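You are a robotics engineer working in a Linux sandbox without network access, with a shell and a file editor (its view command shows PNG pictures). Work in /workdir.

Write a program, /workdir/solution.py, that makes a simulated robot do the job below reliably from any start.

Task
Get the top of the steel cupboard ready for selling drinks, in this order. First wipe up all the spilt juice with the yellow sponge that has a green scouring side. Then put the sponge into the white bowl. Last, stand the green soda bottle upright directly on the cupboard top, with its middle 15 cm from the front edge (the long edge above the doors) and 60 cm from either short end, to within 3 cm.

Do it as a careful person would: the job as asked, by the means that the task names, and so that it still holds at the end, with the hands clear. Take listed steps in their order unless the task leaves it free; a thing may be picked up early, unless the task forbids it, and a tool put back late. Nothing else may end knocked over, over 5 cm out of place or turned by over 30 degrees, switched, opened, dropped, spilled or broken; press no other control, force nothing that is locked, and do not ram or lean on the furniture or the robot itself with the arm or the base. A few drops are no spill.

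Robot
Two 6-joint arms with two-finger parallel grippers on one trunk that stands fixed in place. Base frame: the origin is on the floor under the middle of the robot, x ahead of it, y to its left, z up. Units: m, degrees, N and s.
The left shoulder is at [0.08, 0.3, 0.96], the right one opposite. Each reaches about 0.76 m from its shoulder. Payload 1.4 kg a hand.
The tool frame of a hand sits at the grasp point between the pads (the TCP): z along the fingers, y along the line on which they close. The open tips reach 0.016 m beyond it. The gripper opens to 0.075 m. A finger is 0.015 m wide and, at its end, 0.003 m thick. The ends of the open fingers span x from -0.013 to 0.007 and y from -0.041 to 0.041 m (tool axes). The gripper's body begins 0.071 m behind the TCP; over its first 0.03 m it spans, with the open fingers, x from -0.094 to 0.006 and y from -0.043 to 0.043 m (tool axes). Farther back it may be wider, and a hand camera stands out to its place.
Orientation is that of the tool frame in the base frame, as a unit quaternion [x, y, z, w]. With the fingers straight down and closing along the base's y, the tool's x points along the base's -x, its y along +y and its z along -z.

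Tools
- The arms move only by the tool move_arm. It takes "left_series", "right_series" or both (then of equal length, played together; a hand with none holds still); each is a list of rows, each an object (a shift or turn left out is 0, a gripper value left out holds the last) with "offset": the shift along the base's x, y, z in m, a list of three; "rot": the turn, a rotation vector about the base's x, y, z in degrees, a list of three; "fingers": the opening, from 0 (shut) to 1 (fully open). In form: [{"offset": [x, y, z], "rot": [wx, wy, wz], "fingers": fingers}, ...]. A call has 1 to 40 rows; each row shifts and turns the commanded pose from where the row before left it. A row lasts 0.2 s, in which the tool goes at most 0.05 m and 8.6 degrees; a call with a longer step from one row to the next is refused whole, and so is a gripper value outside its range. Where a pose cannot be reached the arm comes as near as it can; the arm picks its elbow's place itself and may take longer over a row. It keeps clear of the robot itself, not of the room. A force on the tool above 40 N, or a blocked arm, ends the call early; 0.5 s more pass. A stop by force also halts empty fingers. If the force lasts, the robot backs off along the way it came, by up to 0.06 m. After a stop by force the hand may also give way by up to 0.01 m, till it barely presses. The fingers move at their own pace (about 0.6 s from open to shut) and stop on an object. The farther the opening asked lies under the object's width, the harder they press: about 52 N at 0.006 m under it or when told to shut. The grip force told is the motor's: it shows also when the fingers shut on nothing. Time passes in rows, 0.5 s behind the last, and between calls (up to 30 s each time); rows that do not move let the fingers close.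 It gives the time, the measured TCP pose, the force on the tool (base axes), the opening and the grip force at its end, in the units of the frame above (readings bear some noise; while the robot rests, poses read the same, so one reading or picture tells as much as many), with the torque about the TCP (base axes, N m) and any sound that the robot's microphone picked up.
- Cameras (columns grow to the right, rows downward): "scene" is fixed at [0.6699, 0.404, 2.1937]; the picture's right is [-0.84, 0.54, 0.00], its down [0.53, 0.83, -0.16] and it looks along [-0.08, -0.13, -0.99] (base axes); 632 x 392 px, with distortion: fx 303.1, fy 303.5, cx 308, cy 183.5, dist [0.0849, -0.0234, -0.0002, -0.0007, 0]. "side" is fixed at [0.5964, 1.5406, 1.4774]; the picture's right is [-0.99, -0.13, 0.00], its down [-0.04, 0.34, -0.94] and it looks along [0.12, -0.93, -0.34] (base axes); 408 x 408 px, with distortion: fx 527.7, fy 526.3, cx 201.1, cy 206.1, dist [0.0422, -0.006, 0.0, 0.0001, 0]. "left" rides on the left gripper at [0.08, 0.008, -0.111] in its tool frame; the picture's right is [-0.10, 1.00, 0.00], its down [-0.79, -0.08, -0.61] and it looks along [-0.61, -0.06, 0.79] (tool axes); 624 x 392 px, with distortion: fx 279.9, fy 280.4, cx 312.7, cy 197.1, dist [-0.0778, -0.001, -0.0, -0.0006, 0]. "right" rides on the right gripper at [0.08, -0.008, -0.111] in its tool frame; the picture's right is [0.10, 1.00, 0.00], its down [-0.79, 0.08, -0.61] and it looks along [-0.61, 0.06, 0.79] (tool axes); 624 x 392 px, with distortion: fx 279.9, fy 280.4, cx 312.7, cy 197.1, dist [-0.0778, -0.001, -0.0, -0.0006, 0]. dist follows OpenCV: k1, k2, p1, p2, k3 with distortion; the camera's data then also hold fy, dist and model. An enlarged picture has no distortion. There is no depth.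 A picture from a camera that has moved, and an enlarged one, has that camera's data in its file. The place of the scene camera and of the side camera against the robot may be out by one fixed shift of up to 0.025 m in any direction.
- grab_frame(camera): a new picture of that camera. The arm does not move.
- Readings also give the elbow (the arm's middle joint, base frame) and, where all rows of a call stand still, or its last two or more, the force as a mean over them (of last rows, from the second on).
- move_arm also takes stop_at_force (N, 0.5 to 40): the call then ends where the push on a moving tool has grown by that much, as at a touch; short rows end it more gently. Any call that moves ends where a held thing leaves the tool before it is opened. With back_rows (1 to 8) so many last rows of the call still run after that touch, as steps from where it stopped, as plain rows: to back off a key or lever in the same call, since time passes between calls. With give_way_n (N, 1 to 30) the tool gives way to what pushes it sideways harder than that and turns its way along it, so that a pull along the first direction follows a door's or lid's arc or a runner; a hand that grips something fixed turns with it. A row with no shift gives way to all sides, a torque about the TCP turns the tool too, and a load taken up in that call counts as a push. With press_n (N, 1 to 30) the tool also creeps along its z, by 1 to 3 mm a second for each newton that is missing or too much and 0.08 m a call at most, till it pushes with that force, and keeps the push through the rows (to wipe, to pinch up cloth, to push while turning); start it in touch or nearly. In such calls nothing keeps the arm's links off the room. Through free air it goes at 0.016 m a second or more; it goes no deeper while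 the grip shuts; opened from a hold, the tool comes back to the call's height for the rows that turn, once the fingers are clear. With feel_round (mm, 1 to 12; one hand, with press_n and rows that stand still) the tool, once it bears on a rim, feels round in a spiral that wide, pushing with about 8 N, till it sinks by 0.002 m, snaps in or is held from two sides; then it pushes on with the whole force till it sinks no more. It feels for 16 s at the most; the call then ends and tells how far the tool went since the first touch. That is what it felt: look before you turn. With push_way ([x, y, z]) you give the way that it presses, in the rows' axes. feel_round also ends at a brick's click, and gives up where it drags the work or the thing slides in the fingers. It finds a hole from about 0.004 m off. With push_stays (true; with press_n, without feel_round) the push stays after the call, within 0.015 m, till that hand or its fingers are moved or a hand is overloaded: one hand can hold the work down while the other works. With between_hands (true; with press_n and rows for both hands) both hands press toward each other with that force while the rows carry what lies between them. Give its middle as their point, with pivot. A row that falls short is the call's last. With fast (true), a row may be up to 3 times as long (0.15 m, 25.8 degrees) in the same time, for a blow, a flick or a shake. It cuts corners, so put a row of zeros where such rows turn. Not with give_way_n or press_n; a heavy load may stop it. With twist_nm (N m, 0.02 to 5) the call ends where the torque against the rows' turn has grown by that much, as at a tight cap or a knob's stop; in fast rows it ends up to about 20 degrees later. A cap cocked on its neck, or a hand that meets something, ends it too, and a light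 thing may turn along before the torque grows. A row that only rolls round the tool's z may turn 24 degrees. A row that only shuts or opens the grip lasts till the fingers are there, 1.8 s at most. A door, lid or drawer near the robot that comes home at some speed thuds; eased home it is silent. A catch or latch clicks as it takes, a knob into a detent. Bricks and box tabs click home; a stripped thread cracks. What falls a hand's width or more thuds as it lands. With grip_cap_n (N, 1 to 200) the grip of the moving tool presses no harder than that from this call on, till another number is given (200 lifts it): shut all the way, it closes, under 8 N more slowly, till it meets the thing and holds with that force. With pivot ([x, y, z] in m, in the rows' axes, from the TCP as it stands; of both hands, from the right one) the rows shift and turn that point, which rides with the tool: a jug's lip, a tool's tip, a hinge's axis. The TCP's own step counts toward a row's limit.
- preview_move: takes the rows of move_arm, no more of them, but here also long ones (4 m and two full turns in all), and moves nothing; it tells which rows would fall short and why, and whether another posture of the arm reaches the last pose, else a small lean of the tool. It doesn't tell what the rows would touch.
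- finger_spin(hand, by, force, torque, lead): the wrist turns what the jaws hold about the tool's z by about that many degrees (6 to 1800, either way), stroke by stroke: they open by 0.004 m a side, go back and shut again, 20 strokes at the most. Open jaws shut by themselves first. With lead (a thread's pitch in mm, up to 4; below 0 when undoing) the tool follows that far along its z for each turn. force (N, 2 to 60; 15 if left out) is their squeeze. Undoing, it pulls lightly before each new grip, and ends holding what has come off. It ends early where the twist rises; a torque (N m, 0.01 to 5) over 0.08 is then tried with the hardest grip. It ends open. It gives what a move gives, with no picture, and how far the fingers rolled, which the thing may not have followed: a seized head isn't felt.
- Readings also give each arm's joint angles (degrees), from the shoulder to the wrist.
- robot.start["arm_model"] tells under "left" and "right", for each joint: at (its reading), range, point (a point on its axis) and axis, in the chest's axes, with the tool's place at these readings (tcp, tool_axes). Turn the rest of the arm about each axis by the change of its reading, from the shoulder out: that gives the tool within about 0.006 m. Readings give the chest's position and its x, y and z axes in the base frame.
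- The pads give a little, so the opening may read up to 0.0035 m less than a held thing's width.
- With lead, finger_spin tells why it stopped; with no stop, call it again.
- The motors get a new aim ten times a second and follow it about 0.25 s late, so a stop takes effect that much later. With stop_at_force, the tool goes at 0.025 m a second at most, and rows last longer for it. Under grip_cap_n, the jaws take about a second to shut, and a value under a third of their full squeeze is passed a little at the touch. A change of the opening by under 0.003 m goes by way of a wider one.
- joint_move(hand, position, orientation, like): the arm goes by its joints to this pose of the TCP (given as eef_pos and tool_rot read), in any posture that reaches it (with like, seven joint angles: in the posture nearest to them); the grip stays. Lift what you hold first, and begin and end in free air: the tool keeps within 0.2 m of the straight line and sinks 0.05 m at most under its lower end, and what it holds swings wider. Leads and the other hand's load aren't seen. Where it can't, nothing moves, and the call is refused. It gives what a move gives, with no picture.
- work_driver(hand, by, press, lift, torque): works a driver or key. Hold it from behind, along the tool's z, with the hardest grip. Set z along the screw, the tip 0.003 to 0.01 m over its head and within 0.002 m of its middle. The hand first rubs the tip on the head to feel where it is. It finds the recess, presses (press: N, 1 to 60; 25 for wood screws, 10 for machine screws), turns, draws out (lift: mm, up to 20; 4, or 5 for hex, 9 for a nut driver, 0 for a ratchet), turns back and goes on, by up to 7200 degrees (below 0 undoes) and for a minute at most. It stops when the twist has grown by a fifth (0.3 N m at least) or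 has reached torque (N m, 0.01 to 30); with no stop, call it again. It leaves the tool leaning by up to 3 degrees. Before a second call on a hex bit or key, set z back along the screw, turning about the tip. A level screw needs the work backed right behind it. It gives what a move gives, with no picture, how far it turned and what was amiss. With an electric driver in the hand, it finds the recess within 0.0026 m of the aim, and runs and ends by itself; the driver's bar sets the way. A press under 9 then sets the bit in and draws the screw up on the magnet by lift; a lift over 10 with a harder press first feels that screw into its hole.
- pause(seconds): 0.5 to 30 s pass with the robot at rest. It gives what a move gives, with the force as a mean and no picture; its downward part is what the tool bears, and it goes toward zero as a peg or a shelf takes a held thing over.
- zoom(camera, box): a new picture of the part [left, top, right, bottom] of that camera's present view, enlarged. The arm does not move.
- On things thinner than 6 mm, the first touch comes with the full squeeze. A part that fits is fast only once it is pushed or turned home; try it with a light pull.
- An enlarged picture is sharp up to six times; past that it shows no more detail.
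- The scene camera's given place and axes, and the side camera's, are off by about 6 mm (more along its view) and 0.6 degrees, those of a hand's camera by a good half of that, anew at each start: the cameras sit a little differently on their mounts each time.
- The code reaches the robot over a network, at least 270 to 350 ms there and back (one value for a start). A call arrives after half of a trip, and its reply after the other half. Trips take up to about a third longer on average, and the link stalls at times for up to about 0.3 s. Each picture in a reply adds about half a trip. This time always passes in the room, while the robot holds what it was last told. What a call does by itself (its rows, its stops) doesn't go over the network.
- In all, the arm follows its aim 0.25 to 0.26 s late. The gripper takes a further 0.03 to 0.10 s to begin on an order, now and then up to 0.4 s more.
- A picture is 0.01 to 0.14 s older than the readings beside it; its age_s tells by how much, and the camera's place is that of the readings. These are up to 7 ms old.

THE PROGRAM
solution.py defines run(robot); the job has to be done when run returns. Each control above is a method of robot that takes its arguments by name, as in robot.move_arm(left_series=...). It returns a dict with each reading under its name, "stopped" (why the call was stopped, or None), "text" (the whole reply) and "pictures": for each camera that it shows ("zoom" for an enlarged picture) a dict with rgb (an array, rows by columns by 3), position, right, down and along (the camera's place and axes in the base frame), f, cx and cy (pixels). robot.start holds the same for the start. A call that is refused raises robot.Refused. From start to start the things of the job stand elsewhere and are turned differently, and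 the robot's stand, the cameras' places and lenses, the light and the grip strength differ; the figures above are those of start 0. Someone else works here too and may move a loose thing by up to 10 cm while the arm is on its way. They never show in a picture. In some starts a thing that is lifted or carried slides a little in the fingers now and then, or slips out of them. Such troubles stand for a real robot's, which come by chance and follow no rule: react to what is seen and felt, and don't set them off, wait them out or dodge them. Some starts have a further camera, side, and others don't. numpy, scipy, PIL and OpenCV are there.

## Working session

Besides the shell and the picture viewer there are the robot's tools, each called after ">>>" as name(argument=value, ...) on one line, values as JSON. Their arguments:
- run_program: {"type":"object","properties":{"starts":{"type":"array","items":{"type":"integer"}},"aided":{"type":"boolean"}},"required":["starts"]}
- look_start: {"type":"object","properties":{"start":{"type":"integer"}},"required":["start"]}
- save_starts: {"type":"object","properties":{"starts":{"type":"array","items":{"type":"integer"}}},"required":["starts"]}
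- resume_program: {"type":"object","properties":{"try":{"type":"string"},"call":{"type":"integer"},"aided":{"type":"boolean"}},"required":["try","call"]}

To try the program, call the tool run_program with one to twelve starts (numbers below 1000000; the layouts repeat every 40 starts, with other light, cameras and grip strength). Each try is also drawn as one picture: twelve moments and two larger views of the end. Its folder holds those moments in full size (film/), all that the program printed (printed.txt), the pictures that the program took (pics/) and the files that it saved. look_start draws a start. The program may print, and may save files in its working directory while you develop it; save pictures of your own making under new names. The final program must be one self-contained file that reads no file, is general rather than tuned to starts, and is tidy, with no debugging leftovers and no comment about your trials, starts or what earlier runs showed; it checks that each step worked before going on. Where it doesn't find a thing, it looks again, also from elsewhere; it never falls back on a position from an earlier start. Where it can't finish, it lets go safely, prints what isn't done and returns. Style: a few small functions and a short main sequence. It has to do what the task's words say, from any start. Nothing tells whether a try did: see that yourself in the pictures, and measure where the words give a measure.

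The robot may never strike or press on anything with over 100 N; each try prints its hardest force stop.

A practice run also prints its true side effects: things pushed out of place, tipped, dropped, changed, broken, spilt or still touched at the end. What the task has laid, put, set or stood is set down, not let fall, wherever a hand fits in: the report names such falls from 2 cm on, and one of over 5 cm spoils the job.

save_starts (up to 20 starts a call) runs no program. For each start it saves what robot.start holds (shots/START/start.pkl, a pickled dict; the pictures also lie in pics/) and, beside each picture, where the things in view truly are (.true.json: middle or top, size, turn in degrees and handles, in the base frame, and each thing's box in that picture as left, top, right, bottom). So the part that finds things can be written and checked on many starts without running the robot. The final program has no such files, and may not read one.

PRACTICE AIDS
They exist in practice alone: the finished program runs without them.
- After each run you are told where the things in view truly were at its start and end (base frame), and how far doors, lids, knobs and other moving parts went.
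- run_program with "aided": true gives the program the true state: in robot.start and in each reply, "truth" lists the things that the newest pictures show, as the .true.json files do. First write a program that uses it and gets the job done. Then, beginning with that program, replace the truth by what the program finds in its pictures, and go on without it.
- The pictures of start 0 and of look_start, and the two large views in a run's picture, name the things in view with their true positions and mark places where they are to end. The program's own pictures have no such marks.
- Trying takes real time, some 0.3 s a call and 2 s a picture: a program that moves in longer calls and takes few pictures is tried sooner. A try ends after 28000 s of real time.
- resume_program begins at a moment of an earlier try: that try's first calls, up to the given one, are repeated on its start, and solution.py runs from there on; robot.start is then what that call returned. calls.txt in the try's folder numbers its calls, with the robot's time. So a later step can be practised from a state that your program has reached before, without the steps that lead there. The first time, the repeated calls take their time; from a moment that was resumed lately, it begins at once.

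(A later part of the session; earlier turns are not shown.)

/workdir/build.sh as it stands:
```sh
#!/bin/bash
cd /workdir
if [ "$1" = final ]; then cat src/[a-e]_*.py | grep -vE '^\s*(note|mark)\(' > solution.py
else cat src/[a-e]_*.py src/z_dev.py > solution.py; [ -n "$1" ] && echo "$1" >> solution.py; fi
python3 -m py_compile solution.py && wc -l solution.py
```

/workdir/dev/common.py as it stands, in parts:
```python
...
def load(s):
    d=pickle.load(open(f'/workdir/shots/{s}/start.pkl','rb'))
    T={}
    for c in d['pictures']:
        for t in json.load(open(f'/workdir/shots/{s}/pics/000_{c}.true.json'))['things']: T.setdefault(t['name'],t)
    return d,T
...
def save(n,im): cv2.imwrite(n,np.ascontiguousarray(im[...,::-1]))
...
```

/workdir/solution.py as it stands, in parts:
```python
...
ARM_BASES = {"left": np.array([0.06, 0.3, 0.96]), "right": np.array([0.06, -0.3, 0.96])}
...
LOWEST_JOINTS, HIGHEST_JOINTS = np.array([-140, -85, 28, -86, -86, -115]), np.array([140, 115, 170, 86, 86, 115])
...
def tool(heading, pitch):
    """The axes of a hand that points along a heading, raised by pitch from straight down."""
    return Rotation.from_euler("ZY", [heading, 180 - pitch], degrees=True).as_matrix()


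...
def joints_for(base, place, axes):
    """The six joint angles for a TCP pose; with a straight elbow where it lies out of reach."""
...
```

```bash
cd /workdir; cat src/b_vision.py src/c_fit.py; cat dev/f6.py dev/f3.py dev/show.sh dev/bot.sh dev/ed.py; ls; ls tries | tail -30
```

```text
# ---------------------------------------------------------------- pictures

def lens(pic):
    matrix = np.array([[pic["f"], 0, pic["cx"]], [0, pic.get("fy", pic["f"]), pic["cy"]], [0, 0, 1]])
    return matrix, np.asarray(pic.get("dist", np.zeros(5)), float)


def camera_axes(pic):
    return np.column_stack([pic["right"], pic["down"], pic["along"]])


def project(pic, points):
    """Pixels of base-frame points; far off the picture for those that the lens cannot see."""
    matrix, (k1, k2, p1, p2, k3) = lens(pic)
    x, y, z = np.moveaxis((points - pic["position"]) @ camera_axes(pic), -1, 0)
    seen = np.hypot(x, y) < 1.9 * z
    x, y = x / np.where(seen, z, 1), y / np.where(seen, z, 1)
    r2 = x * x + y * y
    grow = 1 + r2 * (k1 + r2 * (k2 + r2 * k3))
    u = x * grow + 2 * p1 * x * y + p2 * (r2 + 2 * x * x)
    v = y * grow + 2 * p2 * x * y + p1 * (r2 + 2 * y * y)
    pixels = np.stack([u, v], -1) * np.diag(matrix)[:2] + matrix[:2, 2]
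    return np.where(seen[..., None], pixels, -1e4)


def tints(rgb, ground):
    """Redness, blueness and brightness of each pixel against the plain ground among the marked pixels."""
    logs = np.log(rgb.astype(np.float32) + 4)
    red, blue, bright = logs[..., 0] - logs[..., 1], logs[..., 2] - logs[..., 1], logs[..., 1]
    ground = ground & (bright > 3.9) & (red > -0.1) & (red < 0.45) & (blue > -0.4) & (blue < 0.05)
    if ground.sum() < 200:
        return red - 0.12, blue + 0.12, bright - 5.0
    return tuple(layer - np.median(layer[ground]) for layer in (red, blue, bright))


def greenness(red, blue):
    return np.minimum(-red, 0.1 - blue)


def sponge_colours(plan):
    return (greenness(plan.red, plan.blue) > 0.2) | (plan.blue < -0.55)


def blobs(mask, least):
    """The connected parts of a mask that have at least so many pixels."""
    labels, _ = ndimage.label(mask)
    sizes = np.bincount(labels.ravel())
    return [labels == k for k in np.flatnonzero(sizes >= least) if k]


class Plan:
    """A picture redrawn as a plan of one level plane: rows run along x, columns along y."""

    def __init__(self, pic, height, centre, half, step=0.002):
        self.step = step
        half = np.broadcast_to(half, 2)
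        self.x, self.y = np.meshgrid(*(centre[k] + np.arange(-half[k], half[k], step) for k in (0, 1)),
                                     indexing="ij")
        pixels = project(pic, np.dstack([self.x, self.y, np.full_like(self.x, TOP + height)]))
        self.seen = ((pixels >= 1) & (pixels <= np.array(pic["rgb"].shape[1::-1]) - 2)).all(-1)
        u, v = np.moveaxis(pixels.astype(np.float32), -1, 0)
        smooth = cv2.GaussianBlur(pic["rgb"], (0, 0), 0.7)
        rgb = cv2.remap(smooth, u, v, cv2.INTER_LINEAR, borderMode=cv2.BORDER_REPLICATE)
        inner = self.within(centre, min(half.min(), 0.2))
        self.red, self.blue, self.bright = tints(rgb, self.seen & inner)

    def cells(self, length):
        return max(1, int(round(length / self.step)))

    def within(self, place, radius):
        return np.hypot(self.x - place[0], self.y - place[1]) <= radius

    def on(self, top, margin):
        return (self.seen & (self.x > top.front + margin) & (self.x < top.front + TOP_DEPTH - margin)
                & (abs(self.y - top.middle) < TOP_LENGTH / 2 - margin))

    def grown(self, mask, length):
        return ndimage.distance_transform_edt(~mask) * self.step <= length if mask.any() else mask

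    def points(self, mask):
        return np.column_stack([self.x[mask], self.y[mask]])

    def peak(self, score):
        k = np.unravel_index(np.argmax(score), score.shape)
        return np.array([self.x[k], self.y[k]]), score[k]

    def offsets(self, radius):
        line = np.arange(-self.cells(radius), self.cells(radius) + 1) * self.step
        return np.meshgrid(line, line, indexing="ij")


def plan_of_top(pic, height, top):
    return Plan(pic, height, (top.front + 0.18, top.middle), (0.33, 0.62))


# ---------------------------------------------------------------- finding things

def edge_strength(plan, axis):
    """How clearly bare steel begins at each cell, going along an axis: -1 to 1."""
    steelness = plan.bright - 2 * plan.red
    slope = ndimage.gaussian_filter(steelness, 1.5, order=(1 - axis, axis))
    return np.tanh(slope / 0.05) * ndimage.binary_erosion(plan.seen, iterations=4)


def front_edge(plan):
    """The x of the front edge (or None), and for each y how surely the edge runs there and may run there."""
    xs, ys = plan.x[:, 0], plan.y[0]
    steel_behind = np.roll(plan.bright > -0.8, -plan.cells(0.008), 0)
    rises = edge_strength(plan, 0) * steel_behind
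    rows = rises[:, abs(ys - ys.mean()) < 0.3].mean(1) * (xs < xs.mean())
    if rows.max() < 0.3:
        return None, None, None
    band = abs(xs - xs[rows.argmax()]) < 0.009
    front = np.average(xs, weights=np.maximum(rows - 0.8 * rows.max(), 0) * band)
    sure = ndimage.uniform_filter1d(rises, 7, axis=1)[band].max(0)
    hidden = ~plan.seen | ((plan.bright < -0.6) & (plan.red < 0.02))
    return front, sure, np.maximum(sure, hidden[band].mean(0) > 0.3)


def find_top(pic):
    """The cupboard top, by its front edge and the ends at which that stops."""
    plan = Plan(pic, 0, (0.70, 0.1), (0.40, 0.9))
    xs, ys = plan.x[:, 0], plan.y[0]
    front, sure, maybe = front_edge(plan)
    if front is None:
        return None
    across = edge_strength(plan, 1)
    near, whole = (across[(xs > front + 0.005) & (xs < front + depth)] for depth in (0.2, TOP_DEPTH - 0.05))
    span = np.r_[np.zeros(plan.cells(0.06) + 1), np.ones(plan.cells(0.06))] / plan.cells(0.06)

    def ends(way):
        corner = np.convolve(sure, span[::way], "same") - np.convolve(maybe, span[::-way], "same")
        return np.maximum(corner, 0) * abs(near).mean(0) + np.maximum(-way * whole.mean(0), 0)

    left, right = ends(1), ends(-1)
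    covered = 4 * plan.step * np.cumsum(sure - 0.3 * (maybe < 1))
    misfit = 0.5 * ((ys[:, None] - ys - TOP_LENGTH) / 0.05) ** 2
    pairs = (left + covered)[:, None] + right - covered - misfit
    i, j = np.unravel_index(pairs.argmax(), pairs.shape)
    weights = np.clip([left[i], right[j]], 0.12, 0.3) - 0.12
    if not weights.any():
        return None
    return Top(front, np.average([ys[i] - TOP_LENGTH / 2, ys[j] + TOP_LENGTH / 2], weights=weights))


def rectangle(points):
    """Middle, length, width and heading of the smallest rectangle round some points."""
    middle, (length, width), heading = cv2.minAreaRect((1000 * points).astype(np.float32))
    if length < width:
        length, width, heading = width, length, heading + 90
    return np.array(middle) / 1000, length / 1000, width / 1000, heading


def find_sponge(pic, top):
    """The sponge, by the size of its green side."""
    plan = plan_of_top(pic, SPONGE_HEIGHT - 0.003, top)
    for blob in blobs((greenness(plan.red, plan.blue) > 0.2) & plan.on(top, -0.04), 600):
        place, length, width, heading = rectangle(plan.points(blob))
        filled = blob.sum() * plan.step ** 2 / (length * width)
        if abs(length - SPONGE_LENGTH) < 0.012 and abs(width - SPONGE_WIDTH) < 0.012 and filled > 0.85:
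            return Sponge(place, heading)
    return None


def find_bowl(pic, top, near=None):
    """The middle of the bowl: a circle of its rim's size, white inside where nothing hides it."""
    def mean_over(layer, weights):
        return signal.fftconvolve(layer, weights / abs(weights).sum(), "same").real

    plan = plan_of_top(pic, BOWL_HEIGHT, top)
    hiding = ndimage.binary_opening(sponge_colours(plan) | (plan.bright < -0.8), iterations=2)
    clear = plan.seen & ~plan.grown(hiding, 0.009)
    slope = sum(way * ndimage.gaussian_filter(plan.bright, 0.8, order=order)
                for way, order in ((1, (1, 0)), (1j, (0, 1))))
    edges = slope ** 2 / (abs(slope) ** 2 + 0.015 ** 2) * clear
    dx, dy = plan.offsets(BOWL_RADIUS + 0.01)
    rim = np.exp(-0.5 * ((np.hypot(dx, dy) - BOWL_RADIUS) / 0.0025) ** 2)
    inside = (abs(np.hypot(dx, dy) - BOWL_RADIUS + 0.01) < 0.004) * 1.0
    roundness = mean_over(edges, rim * np.exp(-2j * np.arctan2(dy, dx))) / np.maximum(mean_over(clear * 1.0, rim), 0.7)
    coloured = clear & ((abs(plan.red) > 0.13) | (abs(plan.blue) > 0.13))
    region = plan.within(ARM_BASES["left"], 0.9) if near is None else plan.within(near, 0.115)
    place, score = plan.peak(roundness * (mean_over(coloured * 1.0, inside) < 0.5) * plan.on(top, 0) * region)
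    note('bowl score', round(score, 2))
    return place if score > 0.25 else None


def find_bottle(pic, top):
    """The place of the upright bottle, by its round, bright green cap."""
    plan = plan_of_top(pic, BOTTLE_HEIGHT, top)
    green = np.clip(greenness(plan.red, plan.blue) / 0.4, 0, 1) * np.clip(np.exp(plan.bright) / 0.5, 0, 1)
    radius = np.hypot(*plan.offsets(0.03))
    disc, around = radius < CAP_RADIUS - 0.002, (radius > CAP_RADIUS + 0.003) & (radius < 0.027)
    score = signal.fftconvolve(green * plan.seen, disc / disc.sum() - around / around.sum(), "same")
    place, best = plan.peak(score * plan.on(top, 0))
    return place if best > 0.5 else None


def juice_mask(plan, top):
    """Cells that are more orange than the steel round them, away from yellow and green things."""
    orange = plan.red - plan.blue
    coarse = ndimage.median_filter(orange[::plan.cells(0.01), ::plan.cells(0.01)], 17, mode="reflect")
    excess = orange - np.clip(cv2.resize(coarse, orange.shape[::-1]), -0.1, 0.15)
    others = (plan.blue < -0.55) | (greenness(plan.red, plan.blue) > 0.15) | (plan.bright < -0.9)
    return ((excess > 0.13) & (plan.red > 0.03) & (plan.blue < -0.05) & (plan.bright > -0.65)
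            & plan.on(top, 0.008) & ~plan.grown(others, 0.008))


def find_juice(pic, top):
    """Points all over the spill."""
    plan = plan_of_top(pic, 0, top)
    mask = ndimage.binary_opening(juice_mask(plan, top), iterations=2)
    orange = plan.red - plan.blue

    def contrast(blob):
        return (orange[blob].mean() - np.percentile(orange[plan.grown(blob, 0.012) & ~blob], 75)) * blob.sum() ** 0.5

    parts = blobs(mask, 100)
    return plan.points(max(parts, key=contrast)) if parts else None




# ---------------------------------------------------------------- the hand camera against known shapes

COMPASS = np.array([unit(a)[:2] for a in range(0, 360, 15)])


def sponge_model(sponge):
    """The green layer of the sponge."""
    ways = np.array([unit(a)[:2] for a in range(5, 360, 10)])
    flat = np.sign(ways) * [SPONGE_LENGTH / 2 - 0.0045, SPONGE_WIDTH / 2 - 0.0045] + 0.006 * ways
    flat = flat @ [unit(sponge.heading), unit(sponge.heading + 90)]
    layer = np.vstack([flat + at(sponge.place, SPONGE_HEIGHT - depth) for depth in (0, 0.008)])
    return Model([layer], least_green=0.25, gap=1, lowest=-1.1)


def bottle_model(place):
    """The bottle's cap and its filled body, which the label parts in the picture."""
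    cap = [(0.237, 0.014), (0.235, 0.0155), (0.222, 0.0155)]
    body = [(0.153, 0.029), (0.14, 0.031), (0.122, 0.0328), (0.01, 0.032)]
    return Model([np.vstack([ring(at(place, height), radius) for height, radius in rings]) for rings in (cap, body)],
                 least_green=0.1, gap=25, lowest=-0.2)


def green_outlines(pic, model):
    smooth = cv2.GaussianBlur(pic["rgb"], (0, 0), 0.7)
    red, blue, _ = tints(smooth, smooth[..., 1] > 70)
    green = (red + blue < -0.2) & (red < -model.least_green) & (smooth[..., 1] > 20)
    green = ndimage.binary_opening(green, np.ones((3, 3))).astype(np.uint8)
    joined = cv2.morphologyEx(green, cv2.MORPH_CLOSE, np.ones((model.gap, model.gap), np.uint8))
    outlines, _ = cv2.findContours(joined, cv2.RETR_EXTERNAL, cv2.CHAIN_APPROX_NONE)
    return [outline[:, 0] for outline in outlines if len(outline) > 40]


def matching_outline(pic, outlines, shape):
    """The outline that is most like a shape in place and size, or None."""
    def extent(pixels):
        hull = cv2.convexHull(np.clip(pixels, 0, pic["rgb"].shape[1::-1]).astype(np.float32))[:, 0]
        return (hull.min(0) + hull.max(0)) / 2, np.log(cv2.contourArea(hull) + 1)

    middle, size = extent(project(pic, shape))
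    costs = [np.sum(((m - middle) / 70) ** 2) + ((s - size) / 0.6) ** 2 for m, s in map(extent, outlines)]
    return outlines[np.argmin(costs)] if costs and min(costs) < 4 else None


def fit_hand(pic, tcp, model, leeway):
    """The shift and the twist about the TCP with which the camera would see the shapes as it does, or None.

    Each shape is compared by how far it reaches across the picture in all directions.
    """
    outlines = green_outlines(pic, model)
    upward = camera_axes(pic)[2, :2] / np.linalg.norm(camera_axes(pic)[2, :2])
    seen = []
    for shape in model.shapes:
        outline = matching_outline(pic, outlines, shape)
        if outline is None:
            return None
        reach = cv2.undistortPoints(outline[:, None].astype(float), *lens(pic))[:, 0] @ COMPASS.T * pic["f"]
        at_border = ((outline < 4) | (outline > np.array(pic["rgb"].shape[1::-1]) - 5)).any(1)
        clear = (reach.max(0) > reach[at_border].max(0, initial=-1e4) + 1.5) & (COMPASS @ upward > model.lowest)
        seen.append((shape, COMPASS[clear], reach.max(0)[clear] + 0.5))

    def misfit(change):
        twist = Rotation.from_rotvec(change[3:], degrees=True).as_matrix()
        eye, axes = tcp + change[:3] + twist @ (pic["position"] - tcp), twist @ camera_axes(pic)
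        views = [((shape - eye) @ axes, ways, reach) for shape, ways, reach in seen]
        return np.concatenate([(view[:, :2] / view[:, 2:] @ ways.T).max(0) * pic["f"] - reach
                               for view, ways, reach in views])

    if sum(len(reach) for _, _, reach in seen) < 10:
        return None
    doubt, change = np.array([leeway, leeway, 0.012, 2.5, 2.5, 2.5]), np.zeros(6)
    for tolerance in (30, 5, 1):
        change = optimize.least_squares(lambda x: np.r_[np.arcsinh(misfit(x) / tolerance) * tolerance, x / doubt],
                                        change, x_scale=doubt).x
    note('fit', (change * [1000, 1000, 1000, 1, 1, 1]).round(1), 'n', len(misfit(change)), 'med', np.median(abs(misfit(change))).round(2))
    if np.median(abs(misfit(change))) > 2.5:
        return None
    return change[:3], Rotation.from_rotvec(change[3:], degrees=True).as_matrix()
import pickle,numpy as np,sys,glob,re
from scipy.spatial.transform import Rotation as Ro
for d in sorted(sum([glob.glob('/workdir/runs/'+a) for a in sys.argv[1:]],[])):
    L=pickle.load(open(d+'/log.pkl','rb')); o=[]
    txt=open(d+'/out.txt').read(); al=None
    for line in txt.splitlines():
        if 'aligned' in line: al=line.split('aligned')[1]
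        m=re.match(r'MARK (before grip|laid|flat|lifted) t \S+ call (\d+)',line)
        if not m: continue
        k=int(m[2]); r=next(e[1] for e in L[k::-1] if e[0]=='move_arm')
        if r['left_eef_pos'][0]<0.37 or 'found bottle' in txt[:txt.index(line)]: continue
        s=next((t for t in r['truth'] if t['name']=='sponge'),None)
        p,R=np.array(r['left_eef_pos']),Ro.from_quat(r['left_tool_rot']).as_matrix(); u=R[:,2]*[1,1,0]; u/=np.linalg.norm(u); v=np.array([-u[1],u[0],0])
        dd=1000*(np.array(s['centre'])-p)
        o.append(f"{m[1][:4]} {dd@u:.0f},{dd@v:.0f},{dd[2]:.0f}"+(f" w{1000*r['left_width']:.0f}" if m[1] in('lifted','laid') else '')+(' tw'+al.split('] [')[1].replace('  ',' ')[:-1] if m[1]=='before grip' else ''))
    print(d[-11:],' | '.join(o))
import glob,sys
from common import *
for d in sorted(glob.glob('../runs/'+sys.argv[1]+'_*')):
    if not os.path.exists(d+'/log.pkl'): continue
    L=pickle.load(open(d+'/log.pkl','rb'));o=[]
    for k,e in enumerate(L):
        if e[0]=='move_arm' and e[2].get('grip_cap_n'):
            h='left' if 'left_series' in e[2] else 'right';r=e[1]
            n=next(x for x in L[k+1:] if x[0]=='move_arm')[1]
            o.append(f"{k}{h[0]} cap{e[2]['grip_cap_n']} w {r[h+'_width']} F {r[h+'_grip_force']} -> {n[h+'_width']} F {n[h+'_grip_force']}")
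    print(d[8:],' | '.join(o))
#!/bin/bash
# show.sh run pattern-from [lines]
sed -n "/$2/,\$p" /workdir/runs/$1/out.txt | grep -v '^bowl score' | cut -c1-${4:-190} | head -${3:-40}
#!/bin/bash
sed -n '/found bottle/,$p' /workdir/runs/$1/out.txt | grep -v '^bowl score' | sed 's/sponge \[[^|]*| //; s/ | cereal.*//; s/soda b//; s/  move //; s/rows //' | cut -c1-170 | head -${2:-40}
def sub(path, old, new):
    p='/workdir/src/'+path; s=open(p).read()
    assert s.count(old)==1, (path, old[:60], s.count(old))
    open(p,'w').write(s.replace(old,new))
__pycache__
build.sh
dev
pics
runs
shots
solution.py
src
src_bak1
src_bak2
start0ls: cannot access 'tries': No such file or directory
```

```bash
cd /workdir/dev; ls ../runs | tail -40 | tr '\n' ' '; echo; python3 f6.py '027_*' '029_*'
```

```text
016_start1 017_start1 017_start3 017_start5 017_start8 018_start1 019_start1 020_start5 021_start5 022_start1 022_start15 022_start19 022_start23 022_start3 022_start5 023_start23 023_start3 023_start5 024_start1 024_start23 024_start3 024_start5 025_start5 026_start5 027_start1 027_start12 027_start13 027_start14 027_start23 027_start5 028_start1 029_start1 029_start15 029_start16 029_start17 029_start18 029_start19 029_start20 029_start21 030_start15 
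/027_start1 befo 18,-1,-19 tw-1.6 2.1 -0.2 | lift 18,-1,-21 w45 | laid 18,-2,-18 w74 | flat 22,-2,-24 | lift 21,-1,-26 w48
027_start12 befo 19,-0,-5 tw-2.7 -2.4 -1.7 | lift 21,-1,-4 w48 | laid 20,1,-4 w74 | flat 16,-0,-5 | lift 16,-2,-6 w50
027_start13 befo 19,1,-10 tw 1.1 0. -1.5 | lift 19,-0,-12 w42 | laid 18,1,-9 w75 | flat 15,-1,-13 | lift 15,-1,-20 w28
027_start14 befo 14,1,-10 tw 0.6 -2. -0.4 | lift 15,0,-14 w36 | laid 15,1,-7 w75 | flat 11,1,-4 | lift 10,1,-8 w43
027_start23 befo 6,-3,4 tw 0.4 -4.  2.1 | lift 6,-3,5 w45 | laid 12,0,8 w75 | flat 2,-2,7 | lift 2,0,-3 w34
/027_start5 befo 11,3,8 tw-0.7 -4.5 -3.4 | lift 11,1,8 w48 | laid 15,-2,11 w75 | flat 2,-3,10 | lift 2,-0,4 w43
/029_start1 befo 20,-2,-19 tw-1.2 2.2 0.1 | lift 19,-1,-19 w48 | laid 18,-1,-17 w75 | flat 20,-1,-26 | lift 20,1,-29 w46
029_start15 befo 22,2,-23 tw 0.2 2.3 -1.  | lift 22,-0,-27 w36 | laid 22,-3,-26 w75 | flat 30,-3,-26 | lift 29,-2,-35 w27
029_start16 befo 21,-1,0 tw-0.6 -2.9 -3.1 | lift 22,1,-1 w46 | laid 25,1,-9 w75 | flat 19,-1,-13 | lift 19,1,-17 w48
029_start17 befo 22,-2,-2 tw-1.3 -1.9 -1.2 | lift 22,-1,-5 w43 | laid 24,-1,2 w75 | flat 18,0,-6 | lift 18,1,-11 w37
029_start18 befo 14,3,-13 tw 0.6 0.7 -2.2 | lift 14,0,-17 w39 | laid 15,1,-16 w74 | flat 17,-0,-18 | lift 17,-1,-26 w29
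029_start19 befo 26,23,10 tw-1.4 -1.7 -1.9 | lift 30,9,16 w26 | laid 31,11,19 w75 | flat 27,8,14 | lift 29,7,9 w25
029_start20 befo 24,2,-25 tw 2.7 2.7 -1.5 | lift 23,2,-29 w40 | laid 28,3,-24 w75 | flat 35,2,-32 | lift 34,3,-38 w37
029_start21 befo 12,-3,-5 tw 2.2 -1.4 -5.4 | lift 13,-1,-4 w45 | laid 13,1,4 w75 | flat 6,1,-6 | befo 14,-2,0 tw-0.8 -4.4 -2.7 | lift 13,0,-4 w36 | laid 15,1,5 w75 | flat 6,1,5 | lift 11,2,-0 w18 | befo 16,-0,6 tw 0. -4.2 -2.1 | lift 16,1,5 w45 | laid 16,1,5 w75 | flat 5,-0,8 | lift 5,-1,3 w36
```

```bash
cd /workdir/dev; python3 f3.py 027 | sed 's/ | [0-9]*[lr] cap200.*//'; python3 f3.py 029 | sed 's/ | [0-9]*[lr] cap200.*//'; ./show.sh 029_start19 'found sponge' 60 170
```

```text
027_start1 26l cap10 w 0.0479 F 6.2 -> 0.0448 F 6.7 | 50l cap10 w 0.0479 F 6.9 -> 0.0479 F 6.4
027_start12 16l cap10 w 0.0477 F 6.3 -> 0.0475 F 5.8 | 40l cap10 w 0.0498 F 6.4 -> 0.0498 F 7.1
027_start13 14l cap10 w 0.0456 F 6.3 -> 0.0425 F 5.9 | 36l cap10 w 0.0342 F 6.3 -> 0.0285 F 5.8
027_start14 15l cap10 w 0.0439 F 6.3 -> 0.0365 F 6.9 | 38l cap10 w 0.048 F 6.7 -> 0.0432 F 6.5
027_start23 14l cap10 w 0.0504 F 6.2 -> 0.0454 F 6.4 | 38l cap10 w 0.037 F 6.1 -> 0.0339 F 6.0
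027_start5 14l cap10 w 0.0481 F 5.9 -> 0.0478 F 6.9 | 36l cap10 w 0.0414 F 6.6 -> 0.0429 F 5.9
029_start1 26l cap10 w 0.0501 F 6.1 -> 0.0477 F 3.8 | 50l cap10 w 0.0486 F 6.0 -> 0.0462 F 6.0
029_start15 18l cap10 w 0.0389 F 5.8 -> 0.036 F 6.3 | 40l cap10 w 0.0305 F 6.4 -> 0.0273 F 6.2
029_start16 14l cap10 w 0.0463 F 5.8 -> 0.0463 F 6.1 | 40l cap10 w 0.0477 F 6.7 -> 0.0476 F 6.3
029_start17 28l cap10 w 0.0435 F 6.8 -> 0.0434 F 5.8 | 52l cap10 w 0.0398 F 6.0 -> 0.0373 F 6.5
029_start18 14l cap10 w 0.0436 F 6.0 -> 0.0387 F 7.3 | 38l cap10 w 0.033 F 5.9 -> 0.0286 F 5.9
029_start19 26l cap10 w 0.0256 F 7.2 -> 0.0256 F 6.9 | 48l cap10 w 0.0253 F 6.5 -> 0.025 F 6.9
029_start20 26l cap10 w 0.0427 F 6.0 -> 0.0395 F 6.1 | 52l cap10 w 0.0396 F 6.1 -> 0.0368 F 6.5
029_start21 14l cap10 w 0.0481 F 6.4 -> 0.0451 F 5.9 | 38l cap10 w 0.0 F 0.0 -> 0.0 F 0.0 | 54l cap10 w 0.0394 F 5.5 -> 0.0363 F 6.0 | 64l cap10 w 0.0309 F 5.6 -> 0.0178 F 5.5 | 82l cap10 w 0.0477 F 6.3 -> 0.0446 F 6.2 | 92l cap10 w 0.0393 F 6.8 -> 0.0361 F 6.3
found sponge Sponge(place=array([0.7127, 0.2906]), heading=77.47119140625)
  move left rows 18 load 0.0 at [0.6627 0.2909 0.9978] err [ 0.  -0.4  2.8] dq [ 0.  -0.3  0.  -0.1  0.3  0.3] w 0.0752
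fit [-4.5 -2.3  3.8 -0.7 -1.3  1.3] n 24 med 0.31
  aligned [-8.6 -3.7  0.2] [-0.6 -1.3 -1.4]
turn -65.0 from 18.671760457213217 to [0.6092 0.291 ]
  move left rows 9 load 0.0 at [0.6989 0.2854 0.9695] err [-1.5 -1.  -0.5] dq [-0.1 -0.2  0.2  0.3  0.1  0.2] w 0.0382
fit [ 1.2 -2.4 -0.1  0.  -0.3  0.8] n 24 med 0.41
  aligned [-7.6 -8.2 -0.8] [-1.1 -1.6 -1.9]
  move left rows 4 load 0.0 at [0.7008 0.2869 0.9494] err [ 0.5  0.5 -0.6] dq [ 0.  -0.2  0.8 -0.9 -0.1  0.1] w 0.0367
  move left rows 6 load -3.0 at [0.7018 0.2861 0.9424] err [ 1.5 -0.3  2.4] dq [ 0.  -0.5  0.8 -1.2  0.1 -0.1] w 0.0367
  move left rows 32 load -3.0 at [0.6058 0.2997 0.9449] err [ 5.8 -0.7  4.8] dq [-0.2 -0.  -0.4 -1.3  0.1  0.4] w 0.0367
  move left rows 10 load 0.0 at [0.5994 0.3022 0.9893] err [-0.9  1.8 -0.6] dq [ 0.1  0.5 -1.1  1.4 -0.4  0.1] w 0.0367
  move left rows 19 load 0.0 at [0.3276 0.3499 1.0294] err [-2.4 -0.1 -0.6] dq [ 0.2 -0.3  0.3  0.3  0.3  0.3] w 0.0751
found sponge Sponge(place=array([0.6141, 0.2943]), heading=11.768289566040039)
  move left rows 14 load 0.0 at [0.567  0.2829 0.9942] err [ 1.8 -1.2 -0.8] dq [-0.1  0.4 -0.4  0.   0.1 -0.1] w 0.0751
fit [-7.2 -6.   4.1  0.3 -2.1  2.1] n 24 med 0.34
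  aligned [-12.4 -12.9  -1.7] [-1.6 -2.1 -1.4]
  move left rows 4 load 0.0 at [0.5769 0.2868 0.9639] err [ 0.   0.2 -1.1] dq [ 0.  -0.1  0.5 -0.6 -0.1 -0.2] w 0.0751
fit [ 1.  -1.2 -0.  -0.6  0.3  0.1] n 24 med 0.26
  aligned [-10.3 -12.6  -0.6] [-1.4 -1.7 -1.9]
  move left rows 8 load 0.0 at [0.5934 0.2923 0.9266] err [0.9 2.5 1.6] dq [ 0.2 -0.3  0.6 -1.  -0.   0.4] w 0.0751
MARK before grip t 52.1 call 25 sponge [0.621, 0.327, 0.933] yaw 23 | soda b [0.57, -0.15, 1.02] foot 0.904 | cereal [0.759, 0.094, 0.934]
  move left rows 6 load 0.0 at [0.5905 0.2911 0.9537] err [-0.9 -0.2 -1.1] dq [-0.1  0.1 -0.1  0.4 -0.2 -0.1] w 0.0256
MARK lifted t 58.8 call 27 sponge [0.624, 0.313, 0.966] yaw 34 | soda b [0.57, -0.15, 1.02] foot 0.904 | cereal [0.759, 0.094, 0.934]
found bowl [0.7612 0.085 ]
  move left rows 2 load 0.0 at [0.5896 0.2907 0.9483] err [-1.  -0.4 -1.7] dq [ 0.  -0.2  0.6 -0.5  0.2  0.2] w 0.0256
  move left rows 9 load 0.0 at [0.5968 0.146  0.9478] err [-2.4 -2.4 -2.1] dq [-0.4  0.   0.1  0.3 -0.2 -0. ] w 0.0256
  move left rows 5 load 0.0 at [0.5992 0.1523 0.9246] err [-1.1  0.8 -3.3] dq [ 0.2  0.2  0.2 -0.   0.5 -0.1] w 0.0256
  move left rows 4 load -2.0 at [0.5974 0.1506 0.9188] err [-2.9 -0.8 -6.1] dq [-0.1  0.4  0.3  0.3  0.2  0.3] w 0.0256
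MARK pressing t 67.4 call 33 sponge [0.632, 0.157, 0.932] yaw 177 | soda b [0.57, -0.15, 1.02] foot 0.904 | cereal [0.759, 0.094, 0.934]
  move left rows 17 load -2.0 at [0.5388 0.0242 0.9187] err [-1.4  6.8 -6.2] dq [ 0.3  0.2  0.4  0.8 -0.7  0.3] w 0.0256
MARK stroke t 71.6 call 34 sponge [0.574, 0.032, 0.932] yaw 179 | soda b [0.57, -0.15, 1.02] foot 0.904 | cereal [0.759, 0.094, 0.934]
  move left rows 6 load -2.0 at [0.5716 0.0054 0.919 ] err [-3.   3.4 -5.8] dq [ 0.   0.4 -0.4  1.7 -0.4 -0.2] w 0.0256
MARK stroke t 73.7 call 35 sponge [0.605, 0.01, 0.932] yaw 178 | soda b [0.57, -0.15, 1.02] foot 0.904 | cereal [0.759, 0.094, 0.934]
  move left rows 14 load -2.0 at [0.6116 0.1025 0.919 ] err [-8.2 -7.3 -5.7] dq [-0.5  0.1  0.3  1.2  1.4 -0. ] w 0.0256
MARK stroke t 77.3 call 36 sponge [0.645, 0.102, 0.932] yaw 169 | soda b [0.57, -0.15, 1.02] foot 0.904 | cereal [0.763, 0.096, 0.934]
  move left rows 6 load -2.0 at [0.5873 0.1238 0.919 ] err [-0.6 -0.3 -5.9] dq [-0.   0.4  0.6 -0.7  0.  -0.1] w 0.0256
MARK stroke t 79.4 call 37 sponge [0.622, 0.127, 0.932] yaw 177 | soda b [0.57, -0.15, 1.02] foot 0.904 | cereal [0.763, 0.096, 0.934]
  move left rows 6 load 0.0 at [0.5871 0.1266 0.9458] err [-0.3  2.8 -4.1] dq [ 0.2  0.6 -0.5  0.9 -0.1  0.3] w 0.0256
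  move left rows 15 load 0.0 at [0.4917 0.2795 0.9468] err [-1.5 -0.5 -3.1] dq [-0.2  0.1  0.5 -0.3 -0.3 -0. ] w 0.0256
left over 0
found bowl [0.7652 0.087 ]
  move left rows 6 load -1.0 at [0.4899 0.2797 0.918 ] err [-3.4 -0.3 -6.8] dq [-0.   0.4  0.5  0.1 -0.  -0.1] w 0.0256
MARK laid t 91.5 call 45 sponge [0.526, 0.296, 0.932] yaw 23 | soda b [0.57, -0.15, 1.02] foot 0.904 | cereal [0.763, 0.096, 0.934]
  move left rows 24 load 0.0 at [0.4902 0.2794 0.9197] err [-1.2 -0.7 -5.3] dq [-0.   0.5  0.1  0.4  0.1 -0.2] w 0.0747
  move left rows 2 load 0.0 at [0.4905 0.2812 0.9243] err [-0.7  1.1 -0.7] dq [ 0.   0.3  0.3 -0.9 -0.3  0.2] w 0.0747
MARK flat t 98.4 call 47 sponge [0.526, 0.296, 0.932] yaw 23 | soda b [0.57, -0.15, 1.02] foot 0.904 | cereal [0.763, 0.096, 0.934]
  move left rows 5 load 0.0 at [0.4909 0.2821 0.9619] err [0.1 0.4 3.1] dq [ 0.2 -0.6 -0.2  0.6  0.3  0. ] w 0.025
MARK lifted t 104.9 call 49 sponge [0.528, 0.296, 0.965] yaw 12 | soda b [0.57, -0.15, 1.02] foot 0.904 | cereal [0.763, 0.096, 0.934]
  move left rows 9 load 0.0 at [0.4905 0.2825 1.03  ] err [-0.4  0.4  2. ] dq [ 0.1 -0.3 -0.1  0.2  0.1  0. ] w 0.025
  move left rows 19 load 0.0 at [0.647  0.1219 1.0258] err [ 0.4 -0.9 -0.2] dq [-0.1  0.1 -0.4  0.5  0.  -0.1] w 0.025
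bowl [0.7652 0.087 ]
  move left rows 16 load 0.0 at [0.7422 0.0941 1.0272] err [0.  0.2 1.2] dq [-0.  -0.1 -0.1  0.1 -0.1  0.1] w 0.025
bowl [0.7652 0.089 ]
  move left rows 17 load 0.0 at [0.7422 0.0932 0.9706] err [ 0.  -0.7  4.5] dq [-0.1 -0.2 -0.5  0.4 -0.1  0.4] w 0.025
MARK in bowl t 121.7 call 55 sponge [0.779, 0.099, 0.966] yaw 177 | soda b [0.57, -0.15, 1.02] foot 0.904 | cereal [0.763, 0.096, 0.934]
MARK released t 127.4 call 59 sponge [0.764, 0.098, 0.95] yaw 179 | soda b [0.57, -0.15, 1.02] foot 0.904 | cereal [0.763, 0.096, 0.934]
  move left rows 13 load 0.0 at [0.7141 0.1038 1.024 ] err [ 0.5  1.2 -2. ] dq [ 0.2  0.2 -0.1  0.1  0.3 -0.1] w 0.075
  move left rows 22 load 0.0 at [0.3267 0.3493 1.0294] err [-3.3 -0.7 -0.6] dq [ 0.2 -0.7  0.6  0.1  0.3  0.2] w 0.075
found bowl [0.7652 0.087 ]
```

```bash
cd /workdir/dev; python3 - <<'E'
import pickle,numpy as np
L=pickle.load(open('../runs/029_start19/log.pkl','rb'))
for k in range(15,29):
    e=L[k]; r=e[1]
    s=next((t for t in r.get('truth',[]) if t['name']=='sponge'),None)
    print(k,e[0],r.get('t'),r.get('left_eef_pos'),r.get('left_width'),r.get('left_wrist_force'),s and (s['centre'],s.get('tilt'),s.get('size')), e[4] if e[0]=='pic' else '')
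E
ls ../runs/029_start19 ../runs/029_start19/pics; cat ../runs/029_start19/printed.txt | head -30
```

```text
15 move_arm 33.0 [0.6079, 0.3093, 0.9409] 0.0367 [-4.2, -2.0, 2.3] ([0.623, 0.302, 0.916], None, None) 
16 move_arm 35.9 [0.6012, 0.3118, 0.9855] 0.0367 [-5.5, -1.8, -3.1] ([0.616, 0.303, 0.916], None, None) 
17 move_arm 37.5 [0.6012, 0.3121, 0.9858] 0.0751 [-0.6, -1.2, -1.7] ([0.616, 0.303, 0.916], None, None) 
18 move_arm 42.2 [0.3276, 0.3499, 1.0294] 0.0751 [3.1, 1.4, 1.3] ([0.616, 0.303, 0.916], None, None) 
19 pic None None None None ([0.616, 0.303, 0.916], None, None) scene
20 pic None None None None ([0.616, 0.303, 0.916], None, None) scene
21 move_arm 47.0 [0.567, 0.2829, 0.9942] 0.0751 [-5.0, 1.7, -1.5] ([0.616, 0.303, 0.916], None, None) 
22 pic None None None None ([0.616, 0.303, 0.916], None, None) left
23 move_arm 49.1 [0.5837, 0.293, 0.96] 0.0751 [-6.2, 0.5, -2.0] ([0.616, 0.303, 0.916], None, None) 
24 pic None None None None ([0.616, 0.303, 0.916], None, None) left
25 move_arm 52.1 [0.5992, 0.2998, 0.9226] 0.0751 [-1.2, 0.5, 1.6] ([0.621, 0.327, 0.933], None, None) 
26 move_arm 56.7 [0.5971, 0.2988, 0.9159] 0.0256 [-1.8, 0.1, 0.7] ([0.625, 0.313, 0.933], None, None) 
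27 move_arm 58.8 [0.5962, 0.2986, 0.9498] 0.0256 [-0.2, -0.1, -2.7] ([0.624, 0.313, 0.966], None, None) 
28 pic None None None None ([0.624, 0.313, 0.966], None, None) scene
../runs/029_start19:
calls.txt
film
film.png
log.pkl
out.txt
pics
printed.txt
solution.py

../runs/029_start19/pics:
000_left.json
000_left.png
000_right.json
000_right.png
000_scene.json
000_scene.png
000_side.json
000_side.png
007_scene.json
007_scene.png
008_scene.json
008_scene.png
009_scene.json
009_scene.png
010_scene.json
010_scene.png
012_left.json
012_left.png
015_left.json
015_left.png
025_scene.json
025_scene.png
026_scene.json
026_scene.png
028_left.json
028_left.png
031_left.json
031_left.png
036_scene.json
036_scene.png
039_scene.json
039_scene.png
048_scene.json
048_scene.png
052_zoom.json
052_zoom.png
053_scene.json
053_scene.png
054_scene.json
054_scene.png
066_scene.json
066_scene.png
068_scene.json
068_scene.png
070_zoom.json
070_zoom.png
075_zoom.json
075_zoom.png
079_scene.json
079_scene.png
080_zoom.json
080_zoom.png
081_scene.json
081_scene.png
083_right.json
083_right.png
086_right.json
086_right.png
090_right.json
090_right.png
093_right.json
093_right.png
095_right.json
095_right.png
098_right.json
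098_right.png
100_right.json
100_right.png
102_right.json
102_right.png
104_right.json
104_right.png
107_right.json
107_right.png
109_right.json
109_right.png
111_right.json
111_right.png
119_scene.json
119_scene.png
121_left.json
121_left.png
123_left.json
123_left.png
125_left.json
125_left.png
130_left.json
130_left.png
132_left.json
132_left.png
135_left.json
135_left.png
142_scene.json
142_scene.png
The job is done.
```

```bash
cd /workdir/dev; python3 - <<'E'
from PIL import Image
a=[Image.open(f'../runs/029_start19/pics/{n}.png').convert('RGB') for n in ('028_left','031_left')]
im=Image.new('RGB',(1248,392)); im.paste(a[0],(0,0)); im.paste(a[1],(624,0)); im.save('v.png')
E
```

```text
(no output)
```

View /workdir/dev/v.png

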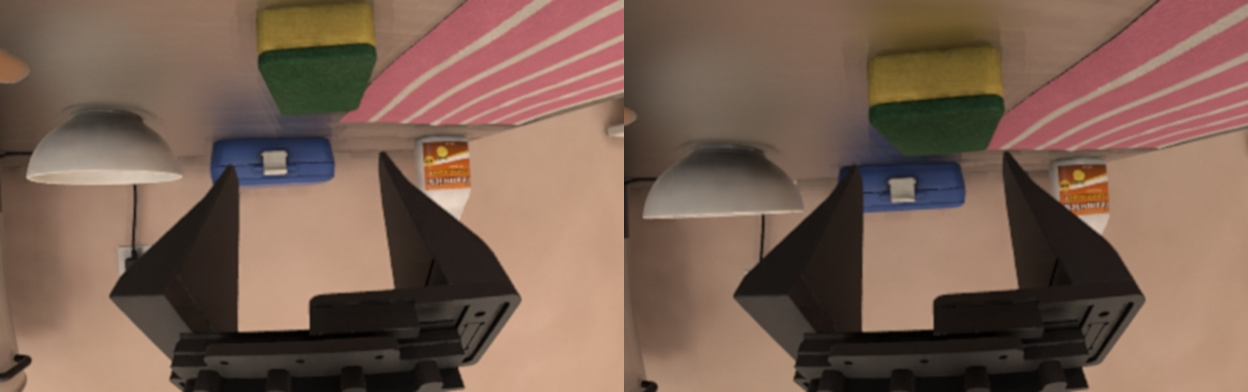

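```bash
cd /workdir/runs; for d in 027_* 029_*; do echo -n "$d "; grep -E 'MARK (in bowl|released)' $d/out.txt | sed 's/.*sponge \(\[[^]]*\]\).*cereal \(.*\)/\1 \2/' | tr '\n' ' '; grep -B1 'MARK in bowl' $d/out.txt | head -1 | sed 's/.*err//'; done; cd ../dev; ./show.sh 029_start21 'left over' 22 170
```

```text
027_start1 [0.805, 0.264, 0.959] [0.823, 0.263, 0.935] tilt 1 [0.811, 0.264, 0.942] [0.817, 0.263, 0.934] tilt 1  [3.2 1.1 8.9] dq [ 0.1 -0.2  0.2 -1.9  0.2  0.1] w 0.0479
027_start12 [0.786, 0.238, 0.956] [0.785, 0.241, 0.934] [0.785, 0.241, 0.941] [0.785, 0.241, 0.934]  [-0.4  1.6  3.5] dq [ 0.1 -0.7  0.9 -0.6  0.  -0.2] w 0.0498
027_start13 [0.774, 0.104, 0.948] [0.768, 0.098, 0.934] [0.77, 0.1, 0.941] [0.768, 0.098, 0.934]  [0.8 1.1 3.1] dq [ 0.2 -0.2  0.  -0.2  0.1 -0.4] w 0.0285
027_start14 [0.751, 0.118, 0.956] [0.754, 0.114, 0.934] [0.751, 0.117, 0.941] [0.754, 0.114, 0.934]  [0.3 1.6 5.6] dq [ 0.2 -0.3 -0.5  0.6  0.4 -0.1] w 0.0432
027_start23 [0.71, -0.022, 0.96] [0.746, -0.039, 0.944] tilt 20 [0.722, -0.031, 0.954] [0.754, -0.044, 0.934]  [ 2.2 -1.3 16.9] dq [-0.  -1.2  0.3 -1.4  0.   0.1] w 0.0337
027_start5 [0.745, 0.088, 0.946] [0.752, 0.089, 0.934] [0.745, 0.089, 0.941] [0.749, 0.09, 0.934]  [-1.  -1.4  3.2] dq [-0.2  0.2 -1.1  1.1 -0.2  0.2] w 0.0409
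029_start1 [0.801, 0.265, 0.958] [0.817, 0.263, 0.934] [0.802, 0.267, 0.943] [0.813, 0.263, 0.934]  [ 0.3 -0.3  9.6] dq [ 0.  -1.9  3.  -2.8  0.2  0.2] w 0.0462
029_start15 [0.784, 0.182, 0.944] [0.786, 0.181, 0.934] [0.783, 0.182, 0.941] [0.786, 0.181, 0.934]  [-0.2  0.5  3.3] dq [ 0.1 -0.4  0.3 -0.3  0.2  0.1] w 0.0273
029_start16 [0.731, 0.16, 0.955] [0.732, 0.163, 0.934] [0.727, 0.162, 0.941] [0.729, 0.163, 0.934]  [-0.7 -1.2 18.3] dq [-0.2 -2.5  3.7 -5.4 -0.2 -0.1] w 0.0476
029_start17 [0.772, 0.069, 0.954] [0.787, 0.066, 0.934] [0.779, 0.069, 0.941] [0.786, 0.067, 0.934]  [ 3.6  0.1 11.7] dq [ 0.1  0.1 -1.2 -0.7  0.1  0.3] w 0.0373
029_start18 [0.732, 0.252, 0.945] [0.737, 0.247, 0.934] [0.733, 0.25, 0.941] [0.737, 0.247, 0.934]  [0.  1.  0.5] dq [ 0.1 -0.  -0.1  0.2  0.2  0.2] w 0.0286
029_start19 [0.779, 0.099, 0.966] [0.763, 0.096, 0.934] [0.764, 0.098, 0.95] [0.763, 0.096, 0.934]  [ 0.  -0.7  4.5] dq [-0.1 -0.2 -0.5  0.4 -0.1  0.4] w 0.025
029_start20 [0.756, 0.169, 0.949] [0.76, 0.17, 0.934] [0.754, 0.169, 0.941] [0.758, 0.17, 0.934]  [-1.3 -0.2  2.5] dq [-0.  -0.5  0.4 -0.1  0.1 -0.2] w 0.0368
029_start21 [0.754, 0.187, 0.947] [0.753, 0.189, 0.934] [0.752, 0.189, 0.94] [0.753, 0.189, 0.934]  [-0.5 -0.   1. ] dq [-0.1 -0.2  0.1  0.1 -0.2  0.3] w 0.0361
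left over 0
found bowl [0.7515 0.173 ]
  move left rows 6 load -1.0 at [0.4811 0.2756 0.9143] err [ -6.6  -0.6 -10.5] dq [-0.1  0.5  0.8  0.6 -0.1 -0.2] w 0.0453
MARK laid t 69.3 call 35 sponge [0.51, 0.295, 0.916] yaw 176 | soda b [0.57, -0.15, 1.02] foot 0.904 | cereal [0.753, 0.189, 0.934]
  move left rows 24 load 0.0 at [0.484  0.2766 0.9208] err [-1.6  0.3 -4.2] dq [0.2 0.3 0.2 0.1 0.4 0. ] w 0.0751
  move left rows 2 load 0.0 at [0.4858 0.2756 0.9265] err [ 0.2 -0.8  1.5] dq [-0.3  0.   0.1 -0.5 -0.5 -0.2] w 0.0751
MARK flat t 76.2 call 37 sponge [0.51, 0.295, 0.916] yaw 176 | soda b [0.57, -0.15, 1.02] foot 0.904 | cereal [0.753, 0.189, 0.934]
Trying again: the fingers are empty
  move left rows 2 load 0.0 at [0.4892 0.2749 0.9698] err [0.1 0.  0.1] dq [ 0. -0. -0.  0.  0.  0.] w 0.0
  move left rows 12 load 0.0 at [0.4084 0.28   1.0116] err [-0.8  0.4  1.9] dq [-0.  -0.4  0.3 -0.5 -0.3 -0.1] w 0.0747
  move left rows 23 load 0.0 at [0.3306 0.3498 1.0279] err [ 0.6 -0.2 -2.1] dq [ 0.   0.5 -0.   0.   0.2  0.1] w 0.0747
found bowl [0.7515 0.173 ]
in bowl 0.0 0.0
found sponge Sponge(place=array([0.504 , 0.2801]), heading=176.8201675415039)
  move left rows 11 load 0.0 at [0.4538 0.2824 0.9903] err [-0.3 -0.5 -4.7] dq [-0.1  0.6  0.2 -0.   0.1  0.3] w 0.0747
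fit [-14.8 -16.5  13.2  -1.7  -4.5   2.2] n 24 med 0.2
  aligned [-29.3 -17.2   0. ] [-0.8 -4.6 -2.5]
  move left rows 5 load 0.0 at [0.4669 0.2833 0.9636] err [ 0.8  1.  -1.3] dq [ 0.2  0.3 -0.1 -0.2  0.1  0.1] w 0.0747
fit [ 1.1  1.1 -0.3 -0.1  0.2  0.2] n 24 med 0.32
  aligned [-27.5 -16.4   0.3] [-0.8 -4.4 -2.7]
  move left rows 8 load 0.0 at [0.4807 0.2803 0.9205] err [-1.5 -1.  -4.3] dq [-0.1  0.4  0.1  0.2  0.2  0.1] w 0.0747
  move left rows 2 load 0.0 at [0.4831 0.282  0.9281] err [1.3 0.7 2.9] dq [-0.  -0.4  0.2 -0.7 -0.3 -0. ] w 0.0747
```

```bash
cd /workdir; ./build.sh; cd dev; python3 - <<'E'
import sys; sys.path.insert(0,'..')
from solution import *
b=ARM_BASES['left']
for z in (0.925,0.966,0.98):
  for p in (51,60,66,72,78,84,90,96):
    ok=[r for r in np.arange(0.25,0.85,0.001) if (lambda j:(j>LOWEST_JOINTS).all() and (j<HIGHEST_JOINTS).all())(joints_for(b,np.array([b[0]+r,b[1],z]),tool(0,p)))]
    print(z,p,round(min(ok),3),round(max(ok),3),end=' | ')
  print()
E
cat common.py | head -30; ls ../shots | head -80 | tr '\n' ' '
```

```text
1053 solution.py
0.925 51 0.25 0.668 | 0.925 60 0.25 0.703 | 0.925 66 0.251 0.723 | 0.925 72 0.305 0.74 | 0.925 78 0.336 0.754 | 0.925 84 0.356 0.765 | 0.925 90 0.425 0.772 | 0.925 96 0.52 0.775 | 
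0.966 51 0.25 0.654 | 0.966 60 0.25 0.691 | 0.966 66 0.25 0.713 | 0.966 72 0.25 0.732 | 0.966 78 0.287 0.748 | 0.966 84 0.331 0.761 | 0.966 90 0.355 0.77 | 0.966 96 0.432 0.775 | 
0.98 51 0.25 0.648 | 0.98 60 0.25 0.686 | 0.98 66 0.25 0.708 | 0.98 72 0.25 0.728 | 0.98 78 0.25 0.745 | 0.98 84 0.314 0.758 | 0.98 90 0.346 0.768 | 0.98 96 0.364 0.774 | 
import json,pickle,numpy as np,os,cv2
def load(s):
    d=pickle.load(open(f'/workdir/shots/{s}/start.pkl','rb'))
    T={}
    for c in d['pictures']:
        for t in json.load(open(f'/workdir/shots/{s}/pics/000_{c}.true.json'))['things']: T.setdefault(t['name'],t)
    return d,T
def proj(p,P):
    P=np.asarray(P,float); q=P-p['position']
    z=q@p['along']; x=q@p['right']/z; y=q@p['down']/z
    k=p.get('dist'); 
    if k is not None:
        r2=x*x+y*y; g=1+k[0]*r2+k[1]*r2*r2+k[4]*r2**3
        x,y=x*g+2*k[2]*x*y+k[3]*(r2+2*x*x), y*g+k[2]*(r2+2*y*y)+2*k[3]*x*y
    return np.stack([p['cx']+p['f']*x,p['cy']+p.get('fy',p['f'])*y],-1)
def ortho(p,z,x0,x1,y0,y1,res):
    # rows: x decreasing downward ; cols: y decreasing to right
    xs=np.arange(x1,x0,-res); ys=np.arange(y1,y0,-res)
    X,Y=np.meshgrid(xs,ys,indexing='ij')
    uv=proj(p,np.stack([X,Y,np.full_like(X,z)],-1)).astype(np.float32)
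    return cv2.remap(p['rgb'],uv[...,0],uv[...,1],cv2.INTER_CUBIC)
def save(n,im): cv2.imwrite(n,np.ascontiguousarray(im[...,::-1]))
def grid(ims,n):
    ims=list(ims)
    while len(ims)%n: ims.append(np.zeros_like(ims[0]))
    return np.vstack([np.hstack(ims[i:i+n]) for i in range(0,len(ims),n)])
0 1 10 1040 1041 1042 1043 1044 1045 1046 1047 1048 1049 1050 1051 1052 1053 1054 1055 1056 1057 1058 1059 11 12 13 14 15 16 17 18 19 2 20 21 22 23 24 25 26 27 28 29 3 30 31 32 33 34 35 36 37 38 39 4 5 6 7 8 9 
```

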